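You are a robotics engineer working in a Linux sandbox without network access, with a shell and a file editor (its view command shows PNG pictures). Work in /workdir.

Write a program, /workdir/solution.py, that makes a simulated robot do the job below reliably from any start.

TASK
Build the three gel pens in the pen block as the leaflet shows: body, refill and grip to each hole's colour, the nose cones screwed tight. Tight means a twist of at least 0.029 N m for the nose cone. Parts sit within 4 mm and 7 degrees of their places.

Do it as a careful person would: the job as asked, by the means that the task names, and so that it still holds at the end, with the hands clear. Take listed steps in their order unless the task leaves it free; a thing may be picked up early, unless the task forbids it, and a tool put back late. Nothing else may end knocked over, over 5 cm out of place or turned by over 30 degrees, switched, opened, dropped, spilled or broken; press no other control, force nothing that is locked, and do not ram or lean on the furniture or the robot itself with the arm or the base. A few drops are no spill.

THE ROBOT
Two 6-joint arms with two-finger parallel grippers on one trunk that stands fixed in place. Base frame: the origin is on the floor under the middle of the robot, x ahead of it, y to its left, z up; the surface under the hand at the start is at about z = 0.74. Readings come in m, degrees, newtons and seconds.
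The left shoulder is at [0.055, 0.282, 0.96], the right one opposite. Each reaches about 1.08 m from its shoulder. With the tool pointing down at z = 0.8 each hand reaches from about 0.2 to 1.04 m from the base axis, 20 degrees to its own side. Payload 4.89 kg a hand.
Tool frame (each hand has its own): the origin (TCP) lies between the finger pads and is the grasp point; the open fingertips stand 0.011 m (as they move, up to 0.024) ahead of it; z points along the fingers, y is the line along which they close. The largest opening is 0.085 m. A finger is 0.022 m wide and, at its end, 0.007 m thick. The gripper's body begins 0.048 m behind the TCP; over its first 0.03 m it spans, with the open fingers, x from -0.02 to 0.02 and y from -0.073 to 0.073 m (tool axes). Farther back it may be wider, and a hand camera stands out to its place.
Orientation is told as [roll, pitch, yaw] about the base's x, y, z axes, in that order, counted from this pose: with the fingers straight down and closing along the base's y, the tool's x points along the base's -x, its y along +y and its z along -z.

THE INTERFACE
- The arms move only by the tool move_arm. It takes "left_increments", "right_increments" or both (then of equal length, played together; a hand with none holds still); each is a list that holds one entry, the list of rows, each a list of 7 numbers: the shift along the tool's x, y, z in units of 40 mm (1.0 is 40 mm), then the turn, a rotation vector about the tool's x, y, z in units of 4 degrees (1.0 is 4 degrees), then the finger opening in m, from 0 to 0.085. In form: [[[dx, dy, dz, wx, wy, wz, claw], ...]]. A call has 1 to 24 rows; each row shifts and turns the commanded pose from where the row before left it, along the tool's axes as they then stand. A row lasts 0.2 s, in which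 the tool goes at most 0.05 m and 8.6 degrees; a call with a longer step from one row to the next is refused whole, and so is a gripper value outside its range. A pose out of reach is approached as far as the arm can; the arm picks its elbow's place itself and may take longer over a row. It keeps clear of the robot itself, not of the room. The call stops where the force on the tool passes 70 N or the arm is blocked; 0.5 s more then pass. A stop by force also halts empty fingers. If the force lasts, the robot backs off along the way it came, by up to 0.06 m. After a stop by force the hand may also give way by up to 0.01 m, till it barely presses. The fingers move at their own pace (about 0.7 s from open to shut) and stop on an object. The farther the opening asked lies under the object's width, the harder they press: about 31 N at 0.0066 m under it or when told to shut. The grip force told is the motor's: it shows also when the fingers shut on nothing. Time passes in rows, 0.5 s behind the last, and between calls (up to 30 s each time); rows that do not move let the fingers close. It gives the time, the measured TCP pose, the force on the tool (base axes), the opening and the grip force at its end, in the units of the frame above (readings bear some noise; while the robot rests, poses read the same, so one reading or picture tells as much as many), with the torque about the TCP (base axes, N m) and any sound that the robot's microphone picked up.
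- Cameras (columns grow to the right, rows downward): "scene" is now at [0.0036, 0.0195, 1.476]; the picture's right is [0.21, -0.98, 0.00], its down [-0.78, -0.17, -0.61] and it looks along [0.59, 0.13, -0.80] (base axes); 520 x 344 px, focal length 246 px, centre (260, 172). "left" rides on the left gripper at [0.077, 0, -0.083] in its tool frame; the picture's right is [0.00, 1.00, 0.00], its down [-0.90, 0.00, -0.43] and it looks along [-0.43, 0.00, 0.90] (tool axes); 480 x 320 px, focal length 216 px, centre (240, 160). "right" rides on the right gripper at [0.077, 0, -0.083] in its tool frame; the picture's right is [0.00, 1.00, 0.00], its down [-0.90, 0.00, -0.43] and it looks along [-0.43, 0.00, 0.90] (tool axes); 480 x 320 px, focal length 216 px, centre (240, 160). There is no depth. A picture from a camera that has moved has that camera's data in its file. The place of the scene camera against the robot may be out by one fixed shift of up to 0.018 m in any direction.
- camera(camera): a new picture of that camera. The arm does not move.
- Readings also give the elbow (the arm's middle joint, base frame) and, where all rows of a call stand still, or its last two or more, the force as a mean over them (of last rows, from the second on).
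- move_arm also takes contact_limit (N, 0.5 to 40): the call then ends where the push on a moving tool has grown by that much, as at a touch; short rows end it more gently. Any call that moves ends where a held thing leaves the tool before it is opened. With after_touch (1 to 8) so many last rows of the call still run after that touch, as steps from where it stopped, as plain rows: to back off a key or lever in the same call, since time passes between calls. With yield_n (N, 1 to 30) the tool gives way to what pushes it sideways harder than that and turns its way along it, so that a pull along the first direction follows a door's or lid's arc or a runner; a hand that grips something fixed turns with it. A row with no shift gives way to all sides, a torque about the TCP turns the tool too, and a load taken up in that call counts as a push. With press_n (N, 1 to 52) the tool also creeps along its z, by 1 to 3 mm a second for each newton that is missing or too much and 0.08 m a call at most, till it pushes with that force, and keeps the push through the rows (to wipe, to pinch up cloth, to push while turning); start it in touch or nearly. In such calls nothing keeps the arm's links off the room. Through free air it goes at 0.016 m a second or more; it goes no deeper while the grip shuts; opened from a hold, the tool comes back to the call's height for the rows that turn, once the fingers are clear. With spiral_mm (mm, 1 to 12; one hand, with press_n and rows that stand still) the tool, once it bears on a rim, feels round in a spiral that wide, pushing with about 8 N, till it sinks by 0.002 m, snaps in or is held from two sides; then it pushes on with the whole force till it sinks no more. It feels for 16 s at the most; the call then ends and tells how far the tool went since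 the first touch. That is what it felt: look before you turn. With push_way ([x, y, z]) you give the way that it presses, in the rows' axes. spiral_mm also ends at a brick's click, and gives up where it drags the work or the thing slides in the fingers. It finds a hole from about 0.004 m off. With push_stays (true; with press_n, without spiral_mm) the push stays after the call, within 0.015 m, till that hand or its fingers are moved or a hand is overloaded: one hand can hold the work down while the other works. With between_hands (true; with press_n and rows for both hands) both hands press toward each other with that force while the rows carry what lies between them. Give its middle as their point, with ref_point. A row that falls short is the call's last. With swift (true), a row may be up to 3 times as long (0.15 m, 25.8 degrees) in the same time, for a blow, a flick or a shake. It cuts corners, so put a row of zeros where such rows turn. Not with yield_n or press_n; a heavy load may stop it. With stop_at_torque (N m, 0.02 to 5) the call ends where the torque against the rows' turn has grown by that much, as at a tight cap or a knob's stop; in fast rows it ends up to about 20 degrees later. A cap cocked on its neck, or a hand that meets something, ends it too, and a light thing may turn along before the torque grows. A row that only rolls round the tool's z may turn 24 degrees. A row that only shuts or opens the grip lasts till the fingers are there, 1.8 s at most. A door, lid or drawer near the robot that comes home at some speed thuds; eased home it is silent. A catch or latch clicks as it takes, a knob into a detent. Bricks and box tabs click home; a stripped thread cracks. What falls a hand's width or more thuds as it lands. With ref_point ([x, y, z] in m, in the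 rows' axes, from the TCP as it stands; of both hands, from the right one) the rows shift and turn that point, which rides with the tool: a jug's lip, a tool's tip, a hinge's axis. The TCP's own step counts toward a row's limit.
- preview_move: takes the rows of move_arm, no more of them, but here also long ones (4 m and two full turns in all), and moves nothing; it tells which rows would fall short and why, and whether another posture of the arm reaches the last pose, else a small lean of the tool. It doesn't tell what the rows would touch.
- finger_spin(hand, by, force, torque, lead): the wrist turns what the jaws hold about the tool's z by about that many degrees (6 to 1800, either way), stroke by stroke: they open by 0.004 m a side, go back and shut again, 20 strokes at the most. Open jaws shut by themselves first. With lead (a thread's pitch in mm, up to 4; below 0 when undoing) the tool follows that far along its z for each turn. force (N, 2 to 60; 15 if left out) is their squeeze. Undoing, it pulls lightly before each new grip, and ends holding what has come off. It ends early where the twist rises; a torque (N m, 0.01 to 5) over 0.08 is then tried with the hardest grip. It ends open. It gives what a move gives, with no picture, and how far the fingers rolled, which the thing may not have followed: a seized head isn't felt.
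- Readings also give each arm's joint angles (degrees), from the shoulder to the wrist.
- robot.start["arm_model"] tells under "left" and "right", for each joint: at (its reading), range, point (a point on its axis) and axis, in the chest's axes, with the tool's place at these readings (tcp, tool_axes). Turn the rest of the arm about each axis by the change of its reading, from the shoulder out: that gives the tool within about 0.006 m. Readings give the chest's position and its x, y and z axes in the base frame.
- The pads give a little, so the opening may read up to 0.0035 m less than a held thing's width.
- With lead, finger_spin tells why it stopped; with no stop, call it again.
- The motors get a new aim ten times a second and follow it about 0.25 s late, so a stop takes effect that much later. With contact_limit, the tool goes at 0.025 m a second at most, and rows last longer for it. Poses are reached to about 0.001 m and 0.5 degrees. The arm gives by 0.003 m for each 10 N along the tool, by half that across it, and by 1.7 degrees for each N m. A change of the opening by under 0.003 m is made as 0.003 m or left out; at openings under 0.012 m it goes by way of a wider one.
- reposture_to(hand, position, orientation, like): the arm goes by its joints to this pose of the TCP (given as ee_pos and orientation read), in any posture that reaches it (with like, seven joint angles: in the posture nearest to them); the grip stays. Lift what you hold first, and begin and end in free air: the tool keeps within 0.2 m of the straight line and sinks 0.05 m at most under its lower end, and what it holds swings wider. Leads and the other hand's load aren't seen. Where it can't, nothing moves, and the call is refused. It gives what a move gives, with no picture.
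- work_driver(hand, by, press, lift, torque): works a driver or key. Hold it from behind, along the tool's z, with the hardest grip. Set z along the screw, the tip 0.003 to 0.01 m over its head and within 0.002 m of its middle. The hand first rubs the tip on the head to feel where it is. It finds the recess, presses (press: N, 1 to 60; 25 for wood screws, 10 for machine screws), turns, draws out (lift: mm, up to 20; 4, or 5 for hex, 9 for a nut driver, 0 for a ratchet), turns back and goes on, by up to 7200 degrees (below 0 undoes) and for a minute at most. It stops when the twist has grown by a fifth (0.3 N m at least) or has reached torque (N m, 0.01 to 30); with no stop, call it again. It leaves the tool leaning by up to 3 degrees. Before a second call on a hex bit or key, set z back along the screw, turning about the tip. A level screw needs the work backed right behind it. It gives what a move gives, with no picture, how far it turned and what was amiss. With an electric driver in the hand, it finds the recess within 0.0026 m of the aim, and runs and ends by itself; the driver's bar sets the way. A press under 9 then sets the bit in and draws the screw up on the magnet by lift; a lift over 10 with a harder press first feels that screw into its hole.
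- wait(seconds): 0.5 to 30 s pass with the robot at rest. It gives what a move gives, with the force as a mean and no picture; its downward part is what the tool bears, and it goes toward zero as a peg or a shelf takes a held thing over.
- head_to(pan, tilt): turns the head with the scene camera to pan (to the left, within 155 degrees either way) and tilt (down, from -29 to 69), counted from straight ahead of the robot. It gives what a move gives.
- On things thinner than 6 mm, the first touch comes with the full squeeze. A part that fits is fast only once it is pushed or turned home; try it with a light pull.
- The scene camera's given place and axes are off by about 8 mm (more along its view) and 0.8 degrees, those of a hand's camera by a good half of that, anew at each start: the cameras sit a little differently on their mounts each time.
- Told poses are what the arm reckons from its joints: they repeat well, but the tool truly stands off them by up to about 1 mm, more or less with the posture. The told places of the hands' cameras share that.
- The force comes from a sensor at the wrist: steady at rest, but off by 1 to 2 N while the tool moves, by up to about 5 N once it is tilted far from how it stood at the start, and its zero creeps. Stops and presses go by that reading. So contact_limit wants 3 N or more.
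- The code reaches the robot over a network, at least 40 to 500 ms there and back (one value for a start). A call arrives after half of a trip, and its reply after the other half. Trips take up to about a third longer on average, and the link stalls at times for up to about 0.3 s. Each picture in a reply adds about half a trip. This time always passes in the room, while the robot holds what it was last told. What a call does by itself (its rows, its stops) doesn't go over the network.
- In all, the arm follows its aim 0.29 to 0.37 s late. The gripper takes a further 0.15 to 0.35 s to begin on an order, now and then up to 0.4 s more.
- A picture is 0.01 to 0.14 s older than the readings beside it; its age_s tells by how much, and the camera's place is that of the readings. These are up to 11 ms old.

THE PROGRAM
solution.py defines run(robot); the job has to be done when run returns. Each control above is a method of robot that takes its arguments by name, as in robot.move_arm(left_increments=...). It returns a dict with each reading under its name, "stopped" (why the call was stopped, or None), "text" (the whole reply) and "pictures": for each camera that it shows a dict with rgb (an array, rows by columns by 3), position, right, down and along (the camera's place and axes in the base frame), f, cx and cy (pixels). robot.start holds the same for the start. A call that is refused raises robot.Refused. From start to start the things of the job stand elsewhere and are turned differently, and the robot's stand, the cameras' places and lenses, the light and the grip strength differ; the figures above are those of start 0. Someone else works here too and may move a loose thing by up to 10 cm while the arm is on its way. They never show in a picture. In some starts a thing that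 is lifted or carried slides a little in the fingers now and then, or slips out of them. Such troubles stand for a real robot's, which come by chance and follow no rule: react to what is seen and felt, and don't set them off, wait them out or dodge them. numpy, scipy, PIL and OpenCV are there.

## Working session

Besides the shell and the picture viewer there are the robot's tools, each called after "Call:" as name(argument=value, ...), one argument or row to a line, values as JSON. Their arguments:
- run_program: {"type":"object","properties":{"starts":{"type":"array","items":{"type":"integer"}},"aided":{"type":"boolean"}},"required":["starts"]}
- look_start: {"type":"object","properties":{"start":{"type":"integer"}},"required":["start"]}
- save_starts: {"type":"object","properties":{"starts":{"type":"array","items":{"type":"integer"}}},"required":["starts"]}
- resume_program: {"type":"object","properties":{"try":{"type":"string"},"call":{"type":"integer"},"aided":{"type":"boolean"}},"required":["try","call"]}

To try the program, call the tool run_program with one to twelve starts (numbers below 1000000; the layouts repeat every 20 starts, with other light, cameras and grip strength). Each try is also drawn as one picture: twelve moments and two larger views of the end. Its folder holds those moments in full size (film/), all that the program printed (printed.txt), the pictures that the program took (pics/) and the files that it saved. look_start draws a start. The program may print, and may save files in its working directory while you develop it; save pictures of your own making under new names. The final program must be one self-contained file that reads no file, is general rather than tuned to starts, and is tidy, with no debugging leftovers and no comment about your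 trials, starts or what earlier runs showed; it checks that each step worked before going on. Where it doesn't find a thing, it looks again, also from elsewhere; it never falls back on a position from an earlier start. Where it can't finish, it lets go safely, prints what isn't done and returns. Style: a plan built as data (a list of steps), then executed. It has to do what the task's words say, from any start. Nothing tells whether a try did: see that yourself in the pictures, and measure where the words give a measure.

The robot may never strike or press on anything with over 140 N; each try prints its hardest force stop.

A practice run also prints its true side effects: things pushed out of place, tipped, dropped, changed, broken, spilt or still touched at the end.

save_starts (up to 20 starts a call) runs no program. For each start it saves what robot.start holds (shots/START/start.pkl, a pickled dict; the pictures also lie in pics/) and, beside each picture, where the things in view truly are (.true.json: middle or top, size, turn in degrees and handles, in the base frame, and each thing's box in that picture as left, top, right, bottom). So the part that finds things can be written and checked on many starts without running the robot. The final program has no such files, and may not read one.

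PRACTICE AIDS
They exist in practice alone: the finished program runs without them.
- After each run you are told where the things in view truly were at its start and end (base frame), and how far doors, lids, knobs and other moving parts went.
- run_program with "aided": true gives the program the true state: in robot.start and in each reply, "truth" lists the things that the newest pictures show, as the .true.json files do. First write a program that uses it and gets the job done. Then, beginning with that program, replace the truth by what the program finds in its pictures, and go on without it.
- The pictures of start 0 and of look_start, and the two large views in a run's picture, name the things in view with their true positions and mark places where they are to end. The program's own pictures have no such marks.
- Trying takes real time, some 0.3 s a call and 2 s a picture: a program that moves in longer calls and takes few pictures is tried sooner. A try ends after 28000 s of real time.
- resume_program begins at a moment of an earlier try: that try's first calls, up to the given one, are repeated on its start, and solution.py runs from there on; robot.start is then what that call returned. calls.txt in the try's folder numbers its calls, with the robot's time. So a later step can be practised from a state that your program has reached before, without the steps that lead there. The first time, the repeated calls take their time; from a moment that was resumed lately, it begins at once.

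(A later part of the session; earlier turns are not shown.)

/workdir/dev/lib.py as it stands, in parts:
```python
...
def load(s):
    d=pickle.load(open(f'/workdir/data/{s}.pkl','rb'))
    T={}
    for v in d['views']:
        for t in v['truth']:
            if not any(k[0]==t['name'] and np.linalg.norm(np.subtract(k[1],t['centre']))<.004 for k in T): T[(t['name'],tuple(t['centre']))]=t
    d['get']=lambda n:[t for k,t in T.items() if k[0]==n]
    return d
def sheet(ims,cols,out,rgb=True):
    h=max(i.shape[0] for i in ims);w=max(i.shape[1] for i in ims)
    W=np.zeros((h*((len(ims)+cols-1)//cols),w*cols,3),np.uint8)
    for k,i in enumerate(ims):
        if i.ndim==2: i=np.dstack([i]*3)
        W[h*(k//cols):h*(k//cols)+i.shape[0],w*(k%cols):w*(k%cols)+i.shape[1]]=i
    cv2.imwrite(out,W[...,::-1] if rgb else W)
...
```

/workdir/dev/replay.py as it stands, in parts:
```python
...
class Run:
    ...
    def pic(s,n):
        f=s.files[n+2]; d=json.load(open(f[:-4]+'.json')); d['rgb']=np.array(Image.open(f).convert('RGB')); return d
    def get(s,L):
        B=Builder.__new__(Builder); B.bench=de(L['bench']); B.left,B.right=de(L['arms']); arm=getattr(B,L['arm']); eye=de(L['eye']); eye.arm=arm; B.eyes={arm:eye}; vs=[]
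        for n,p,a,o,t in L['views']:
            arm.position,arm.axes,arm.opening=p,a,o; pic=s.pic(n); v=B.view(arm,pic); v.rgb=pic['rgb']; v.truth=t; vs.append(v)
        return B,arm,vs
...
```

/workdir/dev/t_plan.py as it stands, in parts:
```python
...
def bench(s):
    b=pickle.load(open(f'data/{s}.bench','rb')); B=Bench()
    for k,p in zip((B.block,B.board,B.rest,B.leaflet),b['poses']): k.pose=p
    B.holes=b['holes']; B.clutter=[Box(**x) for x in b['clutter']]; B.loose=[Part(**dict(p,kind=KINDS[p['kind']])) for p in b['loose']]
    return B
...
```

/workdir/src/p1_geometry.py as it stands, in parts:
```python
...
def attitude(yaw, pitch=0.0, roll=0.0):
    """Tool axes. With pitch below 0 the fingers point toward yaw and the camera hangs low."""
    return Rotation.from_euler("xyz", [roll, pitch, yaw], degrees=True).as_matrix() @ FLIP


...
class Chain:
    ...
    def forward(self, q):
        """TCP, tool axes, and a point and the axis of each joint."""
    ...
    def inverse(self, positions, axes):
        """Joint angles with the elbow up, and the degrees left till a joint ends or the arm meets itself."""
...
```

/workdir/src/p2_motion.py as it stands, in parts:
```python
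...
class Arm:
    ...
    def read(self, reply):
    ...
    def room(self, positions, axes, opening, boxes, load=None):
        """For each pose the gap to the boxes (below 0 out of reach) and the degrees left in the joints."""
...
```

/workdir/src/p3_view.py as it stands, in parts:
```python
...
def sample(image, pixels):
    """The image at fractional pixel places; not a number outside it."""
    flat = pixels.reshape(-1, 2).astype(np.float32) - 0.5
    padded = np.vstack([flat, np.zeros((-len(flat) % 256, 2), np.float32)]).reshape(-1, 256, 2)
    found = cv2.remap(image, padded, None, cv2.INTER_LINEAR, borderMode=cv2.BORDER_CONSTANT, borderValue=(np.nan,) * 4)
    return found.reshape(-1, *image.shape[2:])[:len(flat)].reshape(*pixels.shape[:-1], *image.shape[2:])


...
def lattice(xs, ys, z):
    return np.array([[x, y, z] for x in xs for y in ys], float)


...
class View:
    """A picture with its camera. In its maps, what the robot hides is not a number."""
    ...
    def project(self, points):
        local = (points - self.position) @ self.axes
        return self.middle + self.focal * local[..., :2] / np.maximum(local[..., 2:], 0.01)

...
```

```bash
cd /workdir; grep -h -B7 -A1 "grip does not go in" runs/024_start*/log.txt | cut -c1-260; grep -h -A4 "insert .* deepest 850" runs/024_start[1-3]/log.txt | grep -v "^--" | cut -c1-230 | head -40
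```

```text
[385 p89 976s]   pen n3 teal body [534.2 190.  818. ] tilt 1 hd 126 sc 0.47 err [ 1.2 -1.   0. ] truth tilt 0
[385 p89 976s]   held moved [1.5 0.5 0.6] turned 1.8 sc 0.88 err [ 0.8  1.9 -0.9] truth tilt 2 | assumed err [ 0.2  0.4 -0.2] t
[390 p89 988s]   hold left of 9 best 1.18 toward -150 pitch 58 op 0.0115 F [-3.3  2.6  1.8]
[390 p89 988s]   insert right at [531.5 183.6 960.3] seat [533.7 190.6 850. ] deepest 850.0
[392 p89 992s]    move_arm right [531.6 181.9 929.9] op=0.0133 F=[0.0, 0.2, 0.3] Mz=0.04 stop=touch []
[393 p89 1002s]    move_arm right [532.1 181.7 909.1] op=0.0127 F=[0.7, -0.3, -1.4] Mz=0.02 stop=sank ['the right tool went since the first touch: [0.0005, -0.0001, -0.0205]']
[394 p89 1003s]    move_arm right [532.4 182.1 908.7] op=0.0127 F=[0.1, 0.2, -0.3] Mz=0.02 stop=touch []
Trying again: the grip does not go in
[407 p92 1034s]   pen n3 teal body [534.  189.3 818. ] tilt 1 hd 110 sc 0.50 err [ 0.  -0.7  0. ] truth tilt 0
--
[334 p78 924s]   picked op 0.0088 sq 9.6
[344 p81 948s]   pen n3 pink body [643.8 156.  818. ] tilt 1 hd 37 sc 0.60 err [-1.2 -1.   0. ] truth tilt 0
[344 p81 948s]   held moved [-0.2  0.9 -0.9] turned 8.4 sc 0.93 err [-0.6 -0.5 -0.4] truth tilt 3 | assumed err [ 0.1  0.2 -1.2] t
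[349 p81 959s]   hold left of 23 best 1.11 toward -110 pitch 67 op 0.0112 F [ 0.7 -1.3  4.1]
[349 p81 959s]   insert right at [653.3 141.6 937.2] seat [644.3 156.4 850. ] deepest 850.0
[351 p81 963s]    move_arm right [651.1 142.5 907.1] op=0.0125 F=[-0.3, 0.3, 2.2] Mz=-0.03 stop=touch []
[352 p81 981s]    move_arm right [650.5 143.3 906.8] op=0.0125 F=[-1.4, 0.4, 7.9] Mz=-0.03 stop=None ['the right tool went since the first touch: [-0.0007, 0.0007, -0.0001]']
Trying again: the grip does not go in
[364 p84 1004s]   pen n3 pink body [643.6 157.6 818. ] tilt 1 hd -91 sc 0.58 err [0.6 0.6 0. ] truth tilt 0
[364 p84 1004s]   held moved [-0.5  0.2  0.7] turned 8.2 sc 1.28 err [-0.9  0.6 -0.1] truth tilt 11 | assumed err [-0.5 -0.1 -0.1] t
[369 p84 1016s]   hold left of 24 best 1.19 toward -80 pitch 49 op 0.0115 F [0.3 0.2 2.1]
[369 p84 1016s]   insert right at [650.9 140.4 937.5] seat [643.6 157.  850. ] deepest 850.0
[371 p84 1020s]    move_arm right [649.  142.3 907.4] op=0.0125 F=[-0.3, 0.1, 1.1] Mz=-0.06 stop=touch []
[372 p84 1029s]    move_arm right [650.3 140.3 889.1] op=0.0125 F=[0.0, 1.0, 1.4] Mz=0.02 stop=sank ['the right tool went since the first touch: [0.0009, -0.0021, -0.006]']
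[373 p84 1030s]    move_arm right [650.3 140.1 889. ] op=0.0125 F=[-0.9, 0.5, 1.4] Mz=-0.04 stop=touch []
Trying again: the grip does not go in
[384 p87 1052s]   pen n3 pink body [644.1 157.  818. ] tilt 1 hd -83 sc 0.62 err [ 0.1 -0.   0. ] truth tilt 0
--
[429 p104 1193s]   pen n3 pink body [569.  127.2 818. ] tilt 1 hd 50 sc 0.74 err [-1.  -0.8  0. ] truth tilt 0
[429 p104 1193s]   held moved [ 0.9 -0.2 -0.6] turned 2.2 sc 0.85 err [-0.2 -0.9 -0.1] truth tilt 1 | assumed err [-1.1 -0.8 -0.7] t
[434 p104 1206s]   hold left of 7 best 1.38 toward -130 pitch 67 op 0.0115 F [ 3.6  0.  -1.6]
[434 p104 1206s]   insert right at [565.6 131.1 950.2] seat [569.5 127.7 850. ] deepest 850.0
[436 p104 1210s]    move_arm right [565.1 131.  920.6] op=0.0129 F=[-0.1, 0.5, 1.1] Mz=0.02 stop=touch []
[437 p104 1215s]    move_arm right [564.7 130.6 898.4] op=0.0129 F=[0.0, 0.2, 1.2] Mz=0.0 stop=sank ['the right tool went since the first touch: [-0.0003, -0.0006, -0.0218]']
[438 p104 1217s]    move_arm right [564.8 130.7 896.5] op=0.0129 F=[0.2, 0.9, -1.8] Mz=0.04 stop=touch []
Trying again: the grip does not go in
[449 p107 1240s]   pen n3 pink body [569.2 127.9 818. ] tilt 1 hd -5 sc 0.78 err [-0.8 -0.1  0. ] truth tilt 0
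[449 p107 1240s]   held moved [-0.3 -0.3  0.7] turned 1.8 sc 0.89 err [-0.5 -0.4 -0.5] truth tilt 2 | assumed err [-0.3 -0.8  0.2] t
[455 p107 1257s]   hold left of 9 best 1.45 toward -130 pitch 67 op 0.0115 F [ 4.7 -0.4 -1.1]
[455 p107 1257s]   insert right at [565.7 129.1 951.5] seat [569.8 127.8 850. ] deepest 850.0
[457 p107 1262s]    move_arm right [565.  130.3 921.1] op=0.0129 F=[0.1, 0.8, 1.5] Mz=0.03 stop=touch []
[458 p107 1270s]    move_arm right [564.5 128.9 906.7] op=0.0129 F=[-0.1, 1.2, 1.1] Mz=0.03 stop=sank ['the right tool went since the first touch: [-0.0008, -0.0017, -0.0142]']
[459 p107 1272s]    move_arm right [564.5 129.  906.2] op=0.0129 F=[-0.3, 0.7, 0.6] Mz=0.03 stop=touch []
Trying again: the grip does not go in
[470 p110 1294s]   pen n3 pink body [568.2 128.2 818. ] tilt 1 hd 46 sc 0.74 err [-0.8  0.2  0. ] truth tilt 0
[470 p110 1294s]   held moved [ 0.4 -0.1 -0.2] turned 0.5 sc 0.88 err [ 0.3 -0.8  0.3] truth tilt 3 | assumed err [-0.  -0.9  0. ] t
[476 p110 1312s]   hold left of 9 best 1.38 toward -130 pitch 59 op 0.0112 F [ 6.1 -2.4 -1.7]
[476 p110 1312s]   insert right at [563.6 131.1 950.4] seat [568.7 128.6 850. ] deepest 850.0
[478 p110 1316s]    move_arm right [563.3 131.8 920. ] op=0.0129 F=[-0.5, 1.4, 0.7] Mz=0.01 stop=touch []
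[479 p110 1331s]    move_arm right [563.6 128.2 905. ] op=0.0129 F=[-0.3, 1.8, 1.2] Mz=0.0 stop=sank ['the right tool went since the first touch: [0.0007, -0.0036, -0.0037]']
[480 p110 1332s]    move_arm right [563.5 128.5 904.8] op=0.0129 F=[-0.2, 1.1, 0.6] Mz=0.0 stop=touch []
[480 p110 1332s] !!! mount grip pink: the grip does not go in
put on the pink grip: the grip does not go in
[480 p110 1332s] == clear_hands [] cpu 103
[345 p81 1054s]   insert right at [576.4 187.  947.2] seat [576.8 187.4 850. ] deepest 850.0
[347 p81 1058s]    move_arm right [576.1 187.4 915.3] op=0.0125 F=[-0.4, 0.5, 0.9] Mz=0.03 stop=touch []
[348 p81 1071s]    move_arm right [578.3 188.9 880.7] op=0.0127 F=[-0.6, 1.0, 2.2] Mz=0.02 stop=sank ['the right tool went since the first touch: [0.002, 0.0014, -0.0344]']
[349 p81 1072s]   inserted bottom [578.6 188.2 849.2] op 0.0127
[360 p83 1097s]   pen n2 pink body [577.  186.1 818. ] tilt 1 hd 39 sc 0.70 err [-0.   0.1  0. ] truth tilt 0
[393 p89 1199s]   insert right at [545.3 141.2 946.9] seat [545.9 140.6 850. ] deepest 850.0
[395 p89 1205s]    move_arm right [545.5 141.5 915.7] op=0.0133 F=[-0.8, 0.8, 0.8] Mz=0.02 stop=touch []
[396 p89 1210s]    move_arm right [545.7 140.8 882.1] op=0.0133 F=[-0.5, 0.8, 1.1] Mz=0.05 stop=sank ['the right tool went since the first touch: [0.0001, -0.0007, -0.0334]']
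[397 p89 1212s]   inserted bottom [545.7 141.2 850.1] op 0.0133
[406 p91 1231s]   pen n2 teal body [546.5 139.7 818. ] tilt 1 hd 79 sc 0.54 err [ 0.5 -1.3  0. ] truth tilt 0
[437 p97 1325s]   insert right at [510.6  96.  952.1] seat [514.8  95.  850. ] deepest 850.0
[439 p97 1331s]    move_arm right [510.2  96.  921.2] op=0.0133 F=[0.1, 0.6, 0.0] Mz=0.0 stop=touch []
[440 p97 1338s]    move_arm right [510.5  95.8 887.5] op=0.0133 F=[-0.6, 0.3, 0.6] Mz=0.03 stop=sank ['the right tool went since the first touch: [0.0001, -0.0005, -0.0337]']
[441 p97 1339s]   inserted bottom [515.5  95.6 850.1] op 0.0133
[450 p99 1357s]   pen n2 purple body [513.6  95.1 818. ] tilt 1 hd 120 sc 0.46 err [-1.4  0.1  0. ] truth tilt 0
[343 p81 857s]   insert right at [555.1 144.1 951.4] seat [557.8 141.2 850. ] deepest 850.0
[345 p81 862s]    move_arm right [555.6 142.  919.9] op=0.0133 F=[-0.2, 0.2, -0.2] Mz=0.02 stop=touch []
[346 p81 870s]    move_arm right [555.5 142.2 886.2] op=0.0133 F=[-0.5, -0.3, 0.6] Mz=0.03 stop=sank ['the right tool went since the first touch: [-0.0005, 0.0, -0.0127]']
[347 p81 871s]   inserted bottom [556.7 141.7 849.6] op 0.0133
[356 p83 887s]   pen n2 pink body [557.5 139.2 818. ] tilt 2 hd 39 sc 0.59 err [-0.5 -1.8  0. ] truth tilt 0
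[390 p89 988s]   insert right at [531.5 183.6 960.3] seat [533.7 190.6 850. ] deepest 850.0
[392 p89 992s]    move_arm right [531.6 181.9 929.9] op=0.0133 F=[0.0, 0.2, 0.3] Mz=0.04 stop=touch []
[393 p89 1002s]    move_arm right [532.1 181.7 909.1] op=0.0127 F=[0.7, -0.3, -1.4] Mz=0.02 stop=sank ['the right tool went since the first touch: [0.0005, -0.0001, -0.0205]']
[394 p89 1003s]    move_arm right [532.4 182.1 908.7] op=0.0127 F=[0.1, 0.2, -0.3] Mz=0.02 stop=touch []
Trying again: the grip does not go in
[413 p92 1050s]   insert right at [532.9 182.5 960.3] seat [533.8 190.  850. ] deepest 850.0
[415 p92 1054s]    move_arm right [532.8 181.4 928.8] op=0.0127 F=[0.1, -0.4, -0.5] Mz=0.02 stop=touch []
[416 p92 1059s]    move_arm right [533.5 181.5 895.1] op=0.0127 F=[0.2, -0.1, 0.5] Mz=0.01 stop=sank ['the right tool went since the first touch: [0.0004, -0.0002, -0.0335]']
[417 p92 1060s]   inserted bottom [533.6 190.7 850. ] op 0.0127
[427 p94 1079s]   pen n2 teal body [531.3 188.3 818. ] tilt 1 hd -95 sc 0.35 err [-2.7 -1.7  0. ] truth tilt 0
[458 p100 1161s]   insert right at [508.7 237.1 951.7] seat [507.3 240.4 850. ] deepest 850.0
[460 p100 1165s]    move_arm right [508.  235.6 921.3] op=0.0124 F=[0.2, -0.5, 0.2] Mz=0.04 stop=touch []
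[461 p100 1173s]    move_arm right [510.  236.9 886.9] op=0.0124 F=[0.2, -0.3, 0.6] Mz=0.01 stop=sank ['the right tool went since the first touch: [0.0018, 0.0012, -0.0344]']
[462 p100 1174s]   inserted bottom [510.6 241.6 850.4] op 0.0124
[471 p102 1188s]   pen n2 purple body [505.9 239.6 818. ] tilt 0 hd -17 sc 0.56 err [-2.1 -0.4  0. ] truth tilt 0
[349 p81 959s]   insert right at [653.3 141.6 937.2] seat [644.3 156.4 850. ] deepest 850.0
[351 p81 963s]    move_arm right [651.1 142.5 907.1] op=0.0125 F=[-0.3, 0.3, 2.2] Mz=-0.03 stop=touch []
[352 p81 981s]    move_arm right [650.5 143.3 906.8] op=0.0125 F=[-1.4, 0.4, 7.9] Mz=-0.03 stop=None ['the right tool went since the first touch: [-0.0007, 0.0007, -0.0001]']
Trying again: the grip does not go in
[364 p84 1004s]   pen n3 pink body [643.6 157.6 818. ] tilt 1 hd -91 sc 0.58 err [0.6 0.6 0. ] truth tilt 0
```

```bash
cd /workdir; export OMP_NUM_THREADS=1 OPENBLAS_NUM_THREADS=1; cat > /tmp/a.py <<'E'
import pickle
for s in range(1,8):
    o=[]
    for L in pickle.load(open(f'/workdir/runs/024_start{s}/looks.pkl','rb')):
        if 'grip' in L['step'] and L['by'][1]=='line_up':
            a=[a for a in L['arms'] if a['load']][0]; o.append((round(a['opening']*1000,1),a['squeeze']))
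    print(s,o)
E
python /tmp/a.py; python dev/picks.py 024 grip | cut -c1-200
```

```text
1 [(8.1, 12.6), (8.1, 12.3), (8.8, 9.0)]
2 [(8.1, 14.4), (8.1, 11.7), (12.7, 26.0), (7.7, 15.2)]
3 [(8.5, 9.1), (12.5, 24.5), (12.5, 24.9), (8.0, 12.7), (8.0, 11.3)]
4 [(8.5, 8.6), (7.0, 19.3), (8.5, 8.5)]
5 [(8.4, 11.5), (12.9, 34.1), (12.9, 34.0), (8.4, 9.8), (7.7, 19.0), (7.3, 19.3)]
6 [(8.4, 9.9), (8.4, 8.1), (8.7, 7.9)]
7 [(7.5, 17.4), (8.7, 8.8), (8.7, 9.3), (8.7, 8.8)]
1 grip t0 r z71.5 m3.18 o22 l0 d0 [-0. 0. 17.5] 081 tt1/1 (2.0,1.4,-34.4) OK
1 grip t0 r z81.5 m3.18 o22 l0 d0 [-0. 0. 17.5] 081 tt2/0 (0.1,-0.7,-33.4) OK
1 grip t0 r z86.2 m3.10 o22 l-15 d15 [ 1.6 0. 22.6] 088 tt1/0 (0.1,-0.5,-33.7) OK
2 grip t0 r z76.5 m3.13 o22 l0 d0 [ 2. 0. 22.5] 081 tt1/0 (-0.5,0.0,-12.7) OK
2 grip t0 r z94.5 m2.10 o18 l0 d0 [ 8. 0. 30.5] 081 tt2/1 (0.5,-0.1,-20.5) !he grip does not go in tt1/1 (0.4,-0.2,-33.5) OK
2 grip t0 r z86.7 m3.15 o22 l-15 d15 [ 3.6 0. 22.6] 077 tt1/0 (1.8,1.2,-34.4) OK
3 grip t114 L r z80.8 m2.93 o22 l-45 d21 [-2.1 0. 19.5] 088 tt3/8 (-0.7,0.7,-0.1) !he grip does not go in tt11/8 (0.9,-2.1,-6.0) !he grip does not go in tt5/2 (-0.4,0.7,-33.4) OK
3 grip t0 r z81.5 m3.18 o22 l0 d0 [-0. 0. 17.5] 08 tt2/0 (-1.9,-1.9,-34.4) OK
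3 grip t0 r z76.5 m3.13 o22 l0 d0 [ 2. 0. 22.5] 08 tt2/0 (-0.6,-0.5,-33.5) OK
4 grip t0 r z86.2 m3.10 o22 l-15 d15 [ 1.6 0. 22.6] 085 tt1/0 (-0.3,-1.0,-33.5) OK
4 grip t0 r z76.7 m3.15 o22 l-15 d15 [ 3.6 0. 22.6] 07 tt1/1 (-1.1,-0.2,-12.0) OK
4 grip t0 r z71.5 m3.18 o22 l0 d0 [-0. 0. 17.5] 085 tt2/1 (0.6,0.5,-34.4) OK
5 grip t0 r z86.5 m2.96 o22 l0 d0 [ 4. 0. 22.5] 084 tt1/2 (-0.3,-0.6,-21.8) !he grip does not go in tt2/1 (-0.8,-1.7,-14.2) !he grip does not go in tt3/0 (0.7,-3.6,-3.7) !he grip does not go in
5 grip t0 r z71.5 m3.18 o22 l0 d0 [-0. 0. 17.5] 084 tt2/0 (1.0,-2.4,-34.5) OK
5 grip t0 r z76.7 m3.15 o22 l-15 d15 [ 3.6 0. 22.6] 077 tt1/1 (-3.2,-2.2,-34.2) OK
5 grip t0 r z81.5 m3.18 o22 l0 d0 [-0. 0. 17.5] 073 tt3/0 (-0.1,-0.8,-33.8) OK
6 grip t0 r z81.5 m3.18 o22 l0 d0 [-0. 0. 17.5] 084 tt0/2 (-0.3,-0.6,-0.3) OK
6 grip t0 r z71.5 m2.98 o22 l0 d0 [ 8. 0. 17.5] 084 tt1/1 (-0.8,2.4,0.0) OK
6 grip t90 r z67.1 m3.16 o22 l-90 d0 [ 0. 0. 20.5] 087 aside
6 grip t90 r z62.9 m1.49 o22 l-30 d60 [-3.6 0. 26.2] 087 tt179/0 (-3.0,-1.8,-34.6) OK
7 grip t90 r z68.3 m2.17 o22 l75 d15 [-1. 0. 22.7] 075 tt179/0 (-2.4,1.2,-35.9) OK
7 grip t90 r z68.3 m2.17 o22 l-75 d15 [ 1. 0. 22.7] 087 tt175/4 !as it lies in the hand !as it lies in the hand !as it lies in the hand
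7 grip t90 l z68.3 m2.17 o22 l-75 d15 [ 1. 0. 22.7] 087 tt179/0 (-2.6,-0.3,-35.1) OK
7 grip t0 r z86.7 m3.15 o22 l-15 d15 [ 3.6 0. 22.6] 087 tt2/0 (-1.3,2.0,0.0) OK
```

```bash
cd /workdir; grep -h -A14 "== screw" runs/024_start2/log.txt | grep -v "pen n" | cut -c1-250 | sed 's/the twist at the wrist rose/ROSE/g' | head -50; tail -30 runs/025_start0/printed.txt | cut -c1-220
```

```text
[543 p119 1384s] == screw ['pink'] cpu 134
[557 p121 1423s]   hold right of 20 best 1.99 toward 130 pitch 57 op 0.0115 F [-0.5 -0.8 -0.4]
[560 p121 1455s]    finger_spin left [556.2 141.1 906.1] op=0.0208 F=[0.5, -0.1, 0.1] Mz=0.01 stop=None ['fingers rolled: 360.0']
[561 p121 1484s]    finger_spin left [555.8 141.6 905.4] op=0.0201 F=[0.2, -0.1, 0.0] Mz=0.01 stop=None ['fingers rolled: 360.0']
[562 p121 1513s]    finger_spin left [555.7 141.3 904.6] op=0.0201 F=[-0.2, 0.2, -0.2] Mz=0.0 stop=None ['fingers rolled: 360.0']
[563 p121 1525s]    finger_spin left [555.7 141.4 904.7] op=0.0201 F=[-0.1, 0.2, 0.3] Mz=0.0 stop=ROSE to the torque asked for ['fingers rolled: 1.0', 'stopped: ROSE to the torque asked for']
[574 p121 1540s]   tighten 0.032
[575 p121 1551s]    finger_spin left [555.7 141.5 904.7] op=0.0195 F=[-0.1, 0.0, -0.1] Mz=0.0 stop=ROSE to the torque asked for ['fingers rolled: 0.0', 'stopped: ROSE to the torque asked for']
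[586 p121 1566s]   tighten 0.029
[587 p121 1578s]    finger_spin left [555.6 141.8 904.8] op=0.0195 F=[-0.1, 0.0, 0.2] Mz=0.01 stop=ROSE to the torque asked for ['fingers rolled: 0.0', 'stopped: ROSE to the torque asked for']
[598 p121 1593s]   tighten 0.043
[598 p121 1593s] !!! screw pink: the nose cone does not come tight
screw the pink pen's nose cone tight: the nose cone does not come tight
[598 p121 1593s] == clear_hands [] cpu 137
[605 p121 1611s] == screw ['pink'] cpu 138
[616 p123 1639s]   hold right of 16 best 1.98 toward 129 pitch 57 op 0.0115 F [-0.5  0.3 -0.8]
[619 p123 1655s]    finger_spin left [553.3 139.2 907.8] op=0.0195 F=[0.2, 0.0, 0.0] Mz=0.01 stop=ROSE to the torque asked for ['fingers rolled: 0.0', 'stopped: ROSE to the torque asked for']
[630 p123 1669s]   tighten 0.028
[631 p123 1681s]    finger_spin left [553.4 139.2 908. ] op=0.0205 F=[0.1, 0.4, -0.2] Mz=-0.01 stop=ROSE to the torque asked for ['fingers rolled: 1.0', 'stopped: ROSE to the torque asked for']
[642 p123 1696s]   tighten 0.033
[643 p123 1708s]    finger_spin left [553.6 139.1 908. ] op=0.0208 F=[-0.2, -0.3, -0.3] Mz=0.0 stop=ROSE to the torque asked for ['fingers rolled: 0.0', 'stopped: ROSE to the torque asked for']
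[654 p123 1722s]   tighten 0.036
[655 p123 1734s]    finger_spin left [553.9 139.3 908.2] op=0.0195 F=[-0.3, 0.1, -0.2] Mz=0.0 stop=ROSE to the torque asked for ['fingers rolled: 0.0', 'stopped: ROSE to the torque asked for']
[666 p123 1749s]   tighten 0.022
[667 p123 1760s]    finger_spin left [554.  139.  908.2] op=0.0195 F=[-0.2, -0.4, 0.2] Mz=0.0 stop=ROSE to the torque asked for ['fingers rolled: 0.0', 'stopped: ROSE to the torque asked for']
[678 p123 1775s]   tighten 0.040
[679 p123 1795s]    finger_spin left [554.1 138.6 908.4] op=0.0195 F=[-0.1, -0.7, 0.0] Mz=0.0 stop=ROSE to the torque asked for ['fingers rolled: 0.0', 'stopped: ROSE to the torque asked for']
[690 p123 1809s]   tighten 0.023
--
[697 p123 1827s] == screw ['pink'] cpu 141
[708 p125 1854s]   hold right of 16 best 1.99 toward 129 pitch 57 op 0.0112 F [-0.5 -1.1 -1. ]
[711 p125 1870s]    finger_spin left [555.7 140.1 906.4] op=0.0208 F=[-0.1, -0.4, 0.6] Mz=0.0 stop=ROSE to the torque asked for ['fingers rolled: 1.0', 'stopped: ROSE to the torque asked for']
[722 p125 1885s]   tighten 0.011
[723 p125 1897s]    finger_spin left [555.8 140.6 906.4] op=0.0201 F=[0.0, -0.8, 0.0] Mz=0.0 stop=ROSE to the torque asked for ['fingers rolled: 0.0', 'stopped: ROSE to the torque asked for']
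[734 p125 1912s]   tighten -0.025
[735 p125 1924s]    finger_spin left [556.2 140.9 906.5] op=0.0195 F=[-0.3, -0.4, 0.3] Mz=0.0 stop=ROSE to the torque asked for ['fingers rolled: 0.0', 'stopped: ROSE to the torque asked for']
[746 p125 1938s]   tighten -0.003
[747 p125 1950s]    finger_spin left [556.8 141.2 906.5] op=0.0201 F=[0.1, -0.5, 0.5] Mz=0.0 stop=ROSE to the torque asked for ['fingers rolled: 1.0', 'stopped: ROSE to the torque asked for']
[758 p125 1965s]   tighten 0.040
[759 p125 1976s]    finger_spin left [557.2 140.9 906.5] op=0.0201 F=[0.0, -0.6, -0.1] Mz=0.0 stop=ROSE to the torque asked for ['fingers rolled: 0.0', 'stopped: ROSE to the torque asked for']
[770 p125 1991s]   tighten -0.003
[771 p125 2011s]    finger_spin left [557.5 140.9 906.9] op=0.0195 F=[-0.7, -0.8, 0.1] Mz=0.0 stop=ROSE to the torque asked for ['fingers rolled: 0.0', 'stopped: ROSE to the torque asked for']
[782 p125 2026s]   tighten 0.029
--
[837 p136 2165s] == screw ['teal'] cpu 154
[852 p138 2208s]   hold right of 2 best 1.45 toward 30 pitch 60 op 0.0115 F [ 3.3 -1.2  0.5]
[855 p138 2240s]    finger_spin left [533.2 189.3 906.3] op=0.0208 F=[0.0, -0.5, 0.3] Mz=0.01 stop=None ['fingers rolled: 360.0']
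[856 p138 2270s]    finger_spin left [532.8 189.4 906.1] op=0.0208 F=[-0.4, -0.2, 0.2] Mz=-0.02 stop=None ['fingers rolled: 360.0']
[857 p138 2298s]    finger_spin left [533.1 188.4 906.1] op=0.0195 F=[-0.2, 0.0, 0.6] Mz=-0.02 stop=None ['fingers rolled: 360.0']
[858 p138 2310s]    finger_spin left [533.2 188.6 906.3] op=0.0195 F=[-0.5, -0.4, 0.5] Mz=-0.01 stop=ROSE to the torque asked for ['fingers rolled: 1.0', 'stopped: ROSE to the torque asked for']
down [(0.892, -173.0), (0.818, -21.0)] 0.9043 0.1 None None 290.8
run [(0.891, 62.0), (0.818, -21.0)] 0.9039 60.2 480.0 None 331.6
run [(0.889, -90.0), (0.818, -21.0)] 0.9026 -30.9 480.0 None 373.4
run [(0.889, 170.0), (0.818, -21.0)] 0.9025 50.7 79.0 the twist at the wrist rose to the torqu 398.6
0.045 [(0.889, 167.0), (0.818, -21.0)] 0.9026 48.9 0.0 the twist at the wrist rose to the torqu 411.0
0.06 [(0.889, 161.0), (0.818, -21.0)] 0.9027 44.6 0.0 the twist at the wrist rose to the torqu 423.7
0.06 [(0.889, 153.0), (0.818, -21.0)] 0.9028 43.0 0.0 the twist at the wrist rose to the torqu 436.4
0.07 [(0.889, 151.0), (0.818, -21.0)] 0.9028 42.2 0.0 the twist at the wrist rose to the torqu 448.9
0.07 [(0.889, 149.0), (0.818, -21.0)] 0.903 41.6 0.0 the twist at the wrist rose to the torqu 461.4
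0.078 [(0.889, 148.0), (0.818, -21.0)] 0.9031 40.9 0.0 the twist at the wrist rose to the torqu 474.3
```

```bash
cd /workdir; python dev/picks.py 024 cone | sed 's/cone //' | cut -c1-150
```

```text
1 t103 r z77.4 m2.69 o33 l180 d0 [ 0. 0.1 22.2] 229 aside
1 t103 r z68.5 m1.47 o22 l60 d43 [14.2 0. 18.6] 127 tt3/0 (2.1,0.4,-1.3) OK
1 t103 r z77.4 m2.29 o33 l-180 d0 [-8. -0.1 22.2] 229 aside
1 t103 r z65.6 m1.73 o22 l-45 d58 [-14. 0. 16.2] 127 tt1/0 (-0.4,0.7,-3.9) OK !s not seen in its hole
1 t103 r z76.6 m2.69 o22 l-103 d0 [-7.9 0. 21.4] 127 aside
1 t103 r z65.6 m1.73 o22 l-45 d58 [-14. 0. 16.2] 127 tt2/1 (2.0,2.7,-4.5) OK
2 t103 r z67.3 m1.78 o34 l-132 d0 [-4.1 -0.2 22.1] ! out of the right hand
2 t103 r z78.5 m1.47 o22 l-60 d43 [-14.2 0. 18.6] 127 tt2/3 (0.2,2.5,-4.2) OK
2 t103 r z68.5 m1.47 o22 l-60 d43 [-14.2 0. 18.6] 127 tt4/2 (0.2,2.5,-3.3) OK
2 t103 r z67.4 m2.29 o33 l-180 d0 [-8. -0.1 22.2] 229 aside
2 t103 r z65.6 m1.73 o22 l-45 d58 [-14. 0. 16.2] 127 tt0/0 (-1.7,2.5,-4.3) OK
3 t103 r z68.5 m1.47 o22 l-60 d43 [-14.2 0. 18.6] 127 tt2/2 (0.4,3.0,-3.8) OK
3 t103 r z76.3 m1.61 o27 l-103 d0 [ 5.2 -0.8 21.1] 127 aside
3 t103 r z65.6 m1.73 o22 l-45 d58 [-14. 0. 16.2] 127 tt1/0 (-0.6,2.4,-3.6) OK
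3 t103 r z68.5 m1.47 o22 l-60 d43 [-14.2 0. 18.6] 127 tt1/1 (-0.4,3.3,-4.6) OK
4 t103 r z68.6 m2.98 o22 l-103 d0 [-3.9 0. 23.4] 129 aside
4 t103 r z65.6 m1.73 o22 l-45 d58 [-14. 0. 16.2] 129 tt1/1 (-2.6,0.4,-4.6) OK
4 t103 l z67.3 m1.85 o22 l90 d13 [ 0.8 0. 22.5] 126 tt3/0 (1.6,2.0,-9.9) !d out of the left hand
4 t103 r z76.6 m2.77 o22 l-103 d0 [-7.9 0. 21.4] 129 aside
4 t103 r z65.6 m1.73 o22 l-45 d58 [-14. 0. 16.2] 129 tt1/2 (-1.1,-2.5,-0.1) !se cone does not go in tt1/4 (0.4,-0.4,-0.2) !se cone does not go in tt0/
4 t103 l z67.3 m1.85 o22 l90 d13 [ 0.8 0. 22.5] 126 !s not seen in its hole !s not seen in its hole tt3/0 (0.3,-3.7,-7.0) !se cone does not go in
4 t103 l z67.3 m1.85 o22 l90 d13 [ 0.8 0. 22.5] !d out of the left hand
4 t103 l z67.3 m1.85 o22 l90 d13 [ 0.8 0. 22.5] 129 tt2/0 (-1.0,-2.6,-7.5) !se cone does not go in tt2/1 (0.2,-4.0,-7.7) !se cone does not go in tt2/2
4 t103 l z65.6 m1.73 o22 l-45 d58 [-14. 0. 16.2] 129 tt2/2 (1.3,-1.3,-0.1) !se cone does not go in tt3/0 (0.7,-3.9,-8.2) !se cone does not go in tt1/3
4 t103 l z67.3 m1.85 o22 l90 d13 [ 0.8 0. 22.5] 126 tt1/2 (0.4,6.6,-7.2) !d out of the left hand
5 t103 l z67.3 m1.85 o22 l90 d13 [ 0.8 0. 22.5] 129 tt1/0 (-1.7,2.0,-3.9) OK
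5 t103 r z67.4 m1.49 o34 l115 d0 [ 4.3 -0.5 22.2] 123 aside
5 t103 r z65.6 m1.73 o22 l-45 d58 [-14. 0. 16.2] !e way to the nose cone
5 t103 l z67.3 m1.85 o22 l90 d13 [ 0.8 0. 22.5] 123 !d out of the left hand
5 t103 r z76.6 m2.04 o22 l-103 d0 [-7.9 0. 21.4] 129 aside
5 t103 r z65.6 m1.73 o22 l-45 d58 [-14. 0. 16.2] 129 tt1/0 (0.7,1.5,-4.0) OK
5 t103 r z65.6 m1.73 o22 l-45 d58 [-14. 0. 16.2] 129 tt2/0 (-0.7,-1.3,-0.8) OK
6 t103 r z68.6 m2.93 o22 l-103 d0 [-3.9 -0. 23.4] 127 aside
6 t103 r z65.6 m1.73 o22 l-45 d58 [-14. 0. 16.2] 127 tt2/3 (1.2,2.3,-3.8) OK
6 t103 r z67.3 m1.90 o34 l-132 d0 [-4.1 -0.2 22.1] 123 aside
6 t103 r z68.6 m2.98 o22 l-103 d0 [-3.9 0. 23.4] 127 aside
6 t103 r z65.6 m1.73 o22 l-45 d58 [-14. 0. 16.2] 127 tt1/2 (-2.0,-2.0,-3.5) OK
6 t103 r z67.4 m2.49 o33 l-180 d0 [ 4. -0.1 22.2] 123 aside
6 t103 r z68.6 m2.98 o22 l-103 d0 [-3.9 0. 23.4] 127 aside
6 t103 r z65.6 m1.73 o22 l-45 d58 [-14. 0. 16.2] 127 tt2/2 (0.5,1.9,-4.0) OK
7 t103 r z75.3 m1.49 o34 l-132 d0 [-0.1 -0.2 20.1] 24 aside
7 t103 r z65.6 m1.73 o22 l-45 d58 [-14. 0. 16.2] 129 tt2/3 (0.8,3.2,-3.7) OK
7 t137 L r z72.5 m2.84 o22 l-137 d0 [ 5.3 0. 23.4] 123 aside
7 t103 r z65.6 m1.73 o22 l-45 d58 [-14. 0. 16.2] 129 tt4/3 (0.4,3.4,-3.0) OK !s not seen in its hole
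7 t103 r z68.5 m1.47 o22 l-60 d43 [-14.2 0. 18.6] 129 tt4/0 (-2.4,2.3,-0.6) OK
```

```bash
cd /workdir; grep -B6 -A3 "way to the nose" runs/024_start5/log.txt | cut -c1-330 | head -12;  export OMP_NUM_THREADS=1 OPENBLAS_NUM_THREADS=1; cat > /tmp/a.py <<'E'
exec(open('/workdir/dev/replay.py').read())
R=Run('024_start5'); B,arm,vs=R.get(R.looks[-1]); a=B.right
for z in (.8056,.79,.7656):
  for hd in (55,61,65):
    p=np.array([[.40,-.10,z]]); ax=attitude(hd,-58)[None]; q,sp=a.chain.inverse(p,ax)
    print(z,hd,np.degrees(q[0]),sp,a.room(p,ax,.022,B.bench.room[:1])[0]*1000,a.chain.forward(q)[2][0][3]*1000)
E
python /tmp/a.py
```

```text
[752 p155 2171s]   picked op 0.0123 sq 33.7
[752 p155 2171s]  put aside
[772 p161 2223s]  located  nose cone [402.1 -97.3 745.2] tilt 103 hd -119 sc 0.69 err [ 0.1 -0.3  0.2] truth tilt 103
[772 p161 2223s]   team ('right', 1.73)
[772 p161 2223s]  pick right at [ 399.1 -102.8  765.6] merit 1.73 open 22 lean -45 down 58 roll 0 load [-14.    0.   16.2]
[775 p161 2234s]    move_arm right [ 399.4 -102.4  792.9] op=0.0224 F=[1.0, 1.9, -0.6] Mz=0.05 stop=None ["t of reach, approached as far as the arm can: row 4 (row 4: the arm would meet the robot's body; short by 0.004 m and 0.0 degrees)"]
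[776 p161 2236s] !!! mount nose cone teal: the fingers met something on the way to the nose cone
put a nose cone on the teal pen: the fingers met something on the way to the nose cone
[776 p161 2236s] == clear_hands [] cpu 155
[778 p161 2244s] == mount ['nose cone', 'teal'] cpu 155
[791 p167 2276s]  located  nose cone [401.8 -97.2 745.2] tilt 103 hd -120 sc 0.66 err [-0.2 -0.2  0.2] truth tilt 103
0.8056 55 [  4.5  53.8 153.5 252.8  49.1 -32.7] [5.5] [14.8] [ 222.4 -400.2  862.5]
0.8056 61 [  1.6  51.1 153.7 243.9  43.1 -41.9] [5.3] [14.8] [ 226.4 -408.5  870.8]
0.8056 65 [  0.   48.7 153.6 236.4  39.8 -48.6] [5.4] [14.8] [ 230.5 -413.   877.8]
0.79 55 [  4.5  57.8 152.2 255.6  49.1 -32.7] [6.8] [-0.8] [ 222.4 -400.2  846.9]
0.79 61 [  1.6  55.3 152.5 246.9  43.1 -41.9] [6.5] [-0.8] [ 226.4 -408.5  855.2]
0.79 65 [  0.   53.  152.6 239.6  39.8 -48.6] [6.4] [-0.8] [ 230.5 -413.   862.2]
0.7656 55 [  4.5  63.6 150.  259.2  49.1 -32.7] [9.] [-25.2] [ 222.5 -400.2  822.6]
0.7656 61 [  1.6  61.3 150.4 250.9  43.1 -41.9] [8.6] [-25.2] [ 226.4 -408.5  830.8]
0.7656 65 [  0.   59.1 150.6 243.8  39.8 -48.6] [8.4] [-25.2] [ 230.5 -413.   837.8]
```

```bash
cd /workdir; ls runs/024_start5/film; python -c "
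from PIL import Image; import glob
f=sorted(glob.glob('runs/024_start5/film/*'))
print([Image.open(x).size for x in f[:2]])
a=[Image.open(x).convert('RGB').resize((520,390)) for x in (f[0],f[9])]
W=Image.new('RGB',(1040,390)); [W.paste(x,(520*i,0)) for i,x in enumerate(a)]; W.save('view/a.png')"; grep -h "out of reach\|t of reach" runs/02*/log.txt | cut -c1-260 | head
```

```text
00_0s.png
01_61s.png
02_162s.png
03_263s.png
04_452s.png
05_859s.png
06_1061s.png
07_1462s.png
08_1801s.png
09_2227s.png
10_3044s.png
11_3358s.png
[(640, 400), (640, 400)]
[984 p279 3481s] !!! the left arm was stopped on its way: out of reach
put in the teal body: the left arm was stopped on its way: out of reach
[1114 p317 3957s] !!! the left arm was stopped on its way: out of reach
put in the teal body: the left arm was stopped on its way: out of reach
[1245 p355 4434s] !!! the left arm was stopped on its way: out of reach
put in the teal body: the left arm was stopped on its way: out of reach
[1374 p393 4907s] !!! the left arm was stopped on its way: out of reach
put in the teal body: the left arm was stopped on its way: out of reach
[1397 p396 5002s] !!! the right arm was stopped on its way: out of reach
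put in the purple body: the right arm was stopped on its way: out of reach
```

View /workdir/view/a.png

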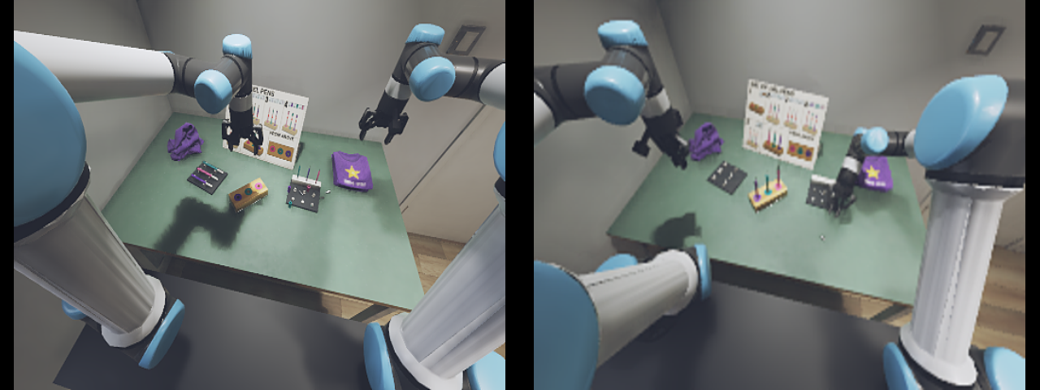

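```bash
cd /workdir; export OMP_NUM_THREADS=1 OPENBLAS_NUM_THREADS=1; cat > /tmp/a.py <<'E'
exec(open('/workdir/dev/replay.py').read())
ims=[]
for s in (1,5):
    R=Run(f'024_start{s}'); pic=R.pic(1); v=View(pic,Eye('scene')); xs=np.arange(.45,-.2,-.002); ys=np.arange(.55,-.55,-.002)
    P=lattice(xs,ys,.7975).reshape(len(xs),len(ys),3); im=np.uint8(np.clip(np.nan_to_num(sample(np.float32(pic['rgb']),v.project(P)))*1.5,0,255))
    for x in (0,.1,.2,.3): im[int((.45-x)/.002),::4]=(255,255,0)
    for y in (-.4,-.2,0,.2,.4): im[::4,int((.55-y)/.002)]=(255,255,0)
    ims.append(im)
sheet(ims,2,'/workdir/view/a.png')
E
python /tmp/a.py
```

```text
(no output)
```

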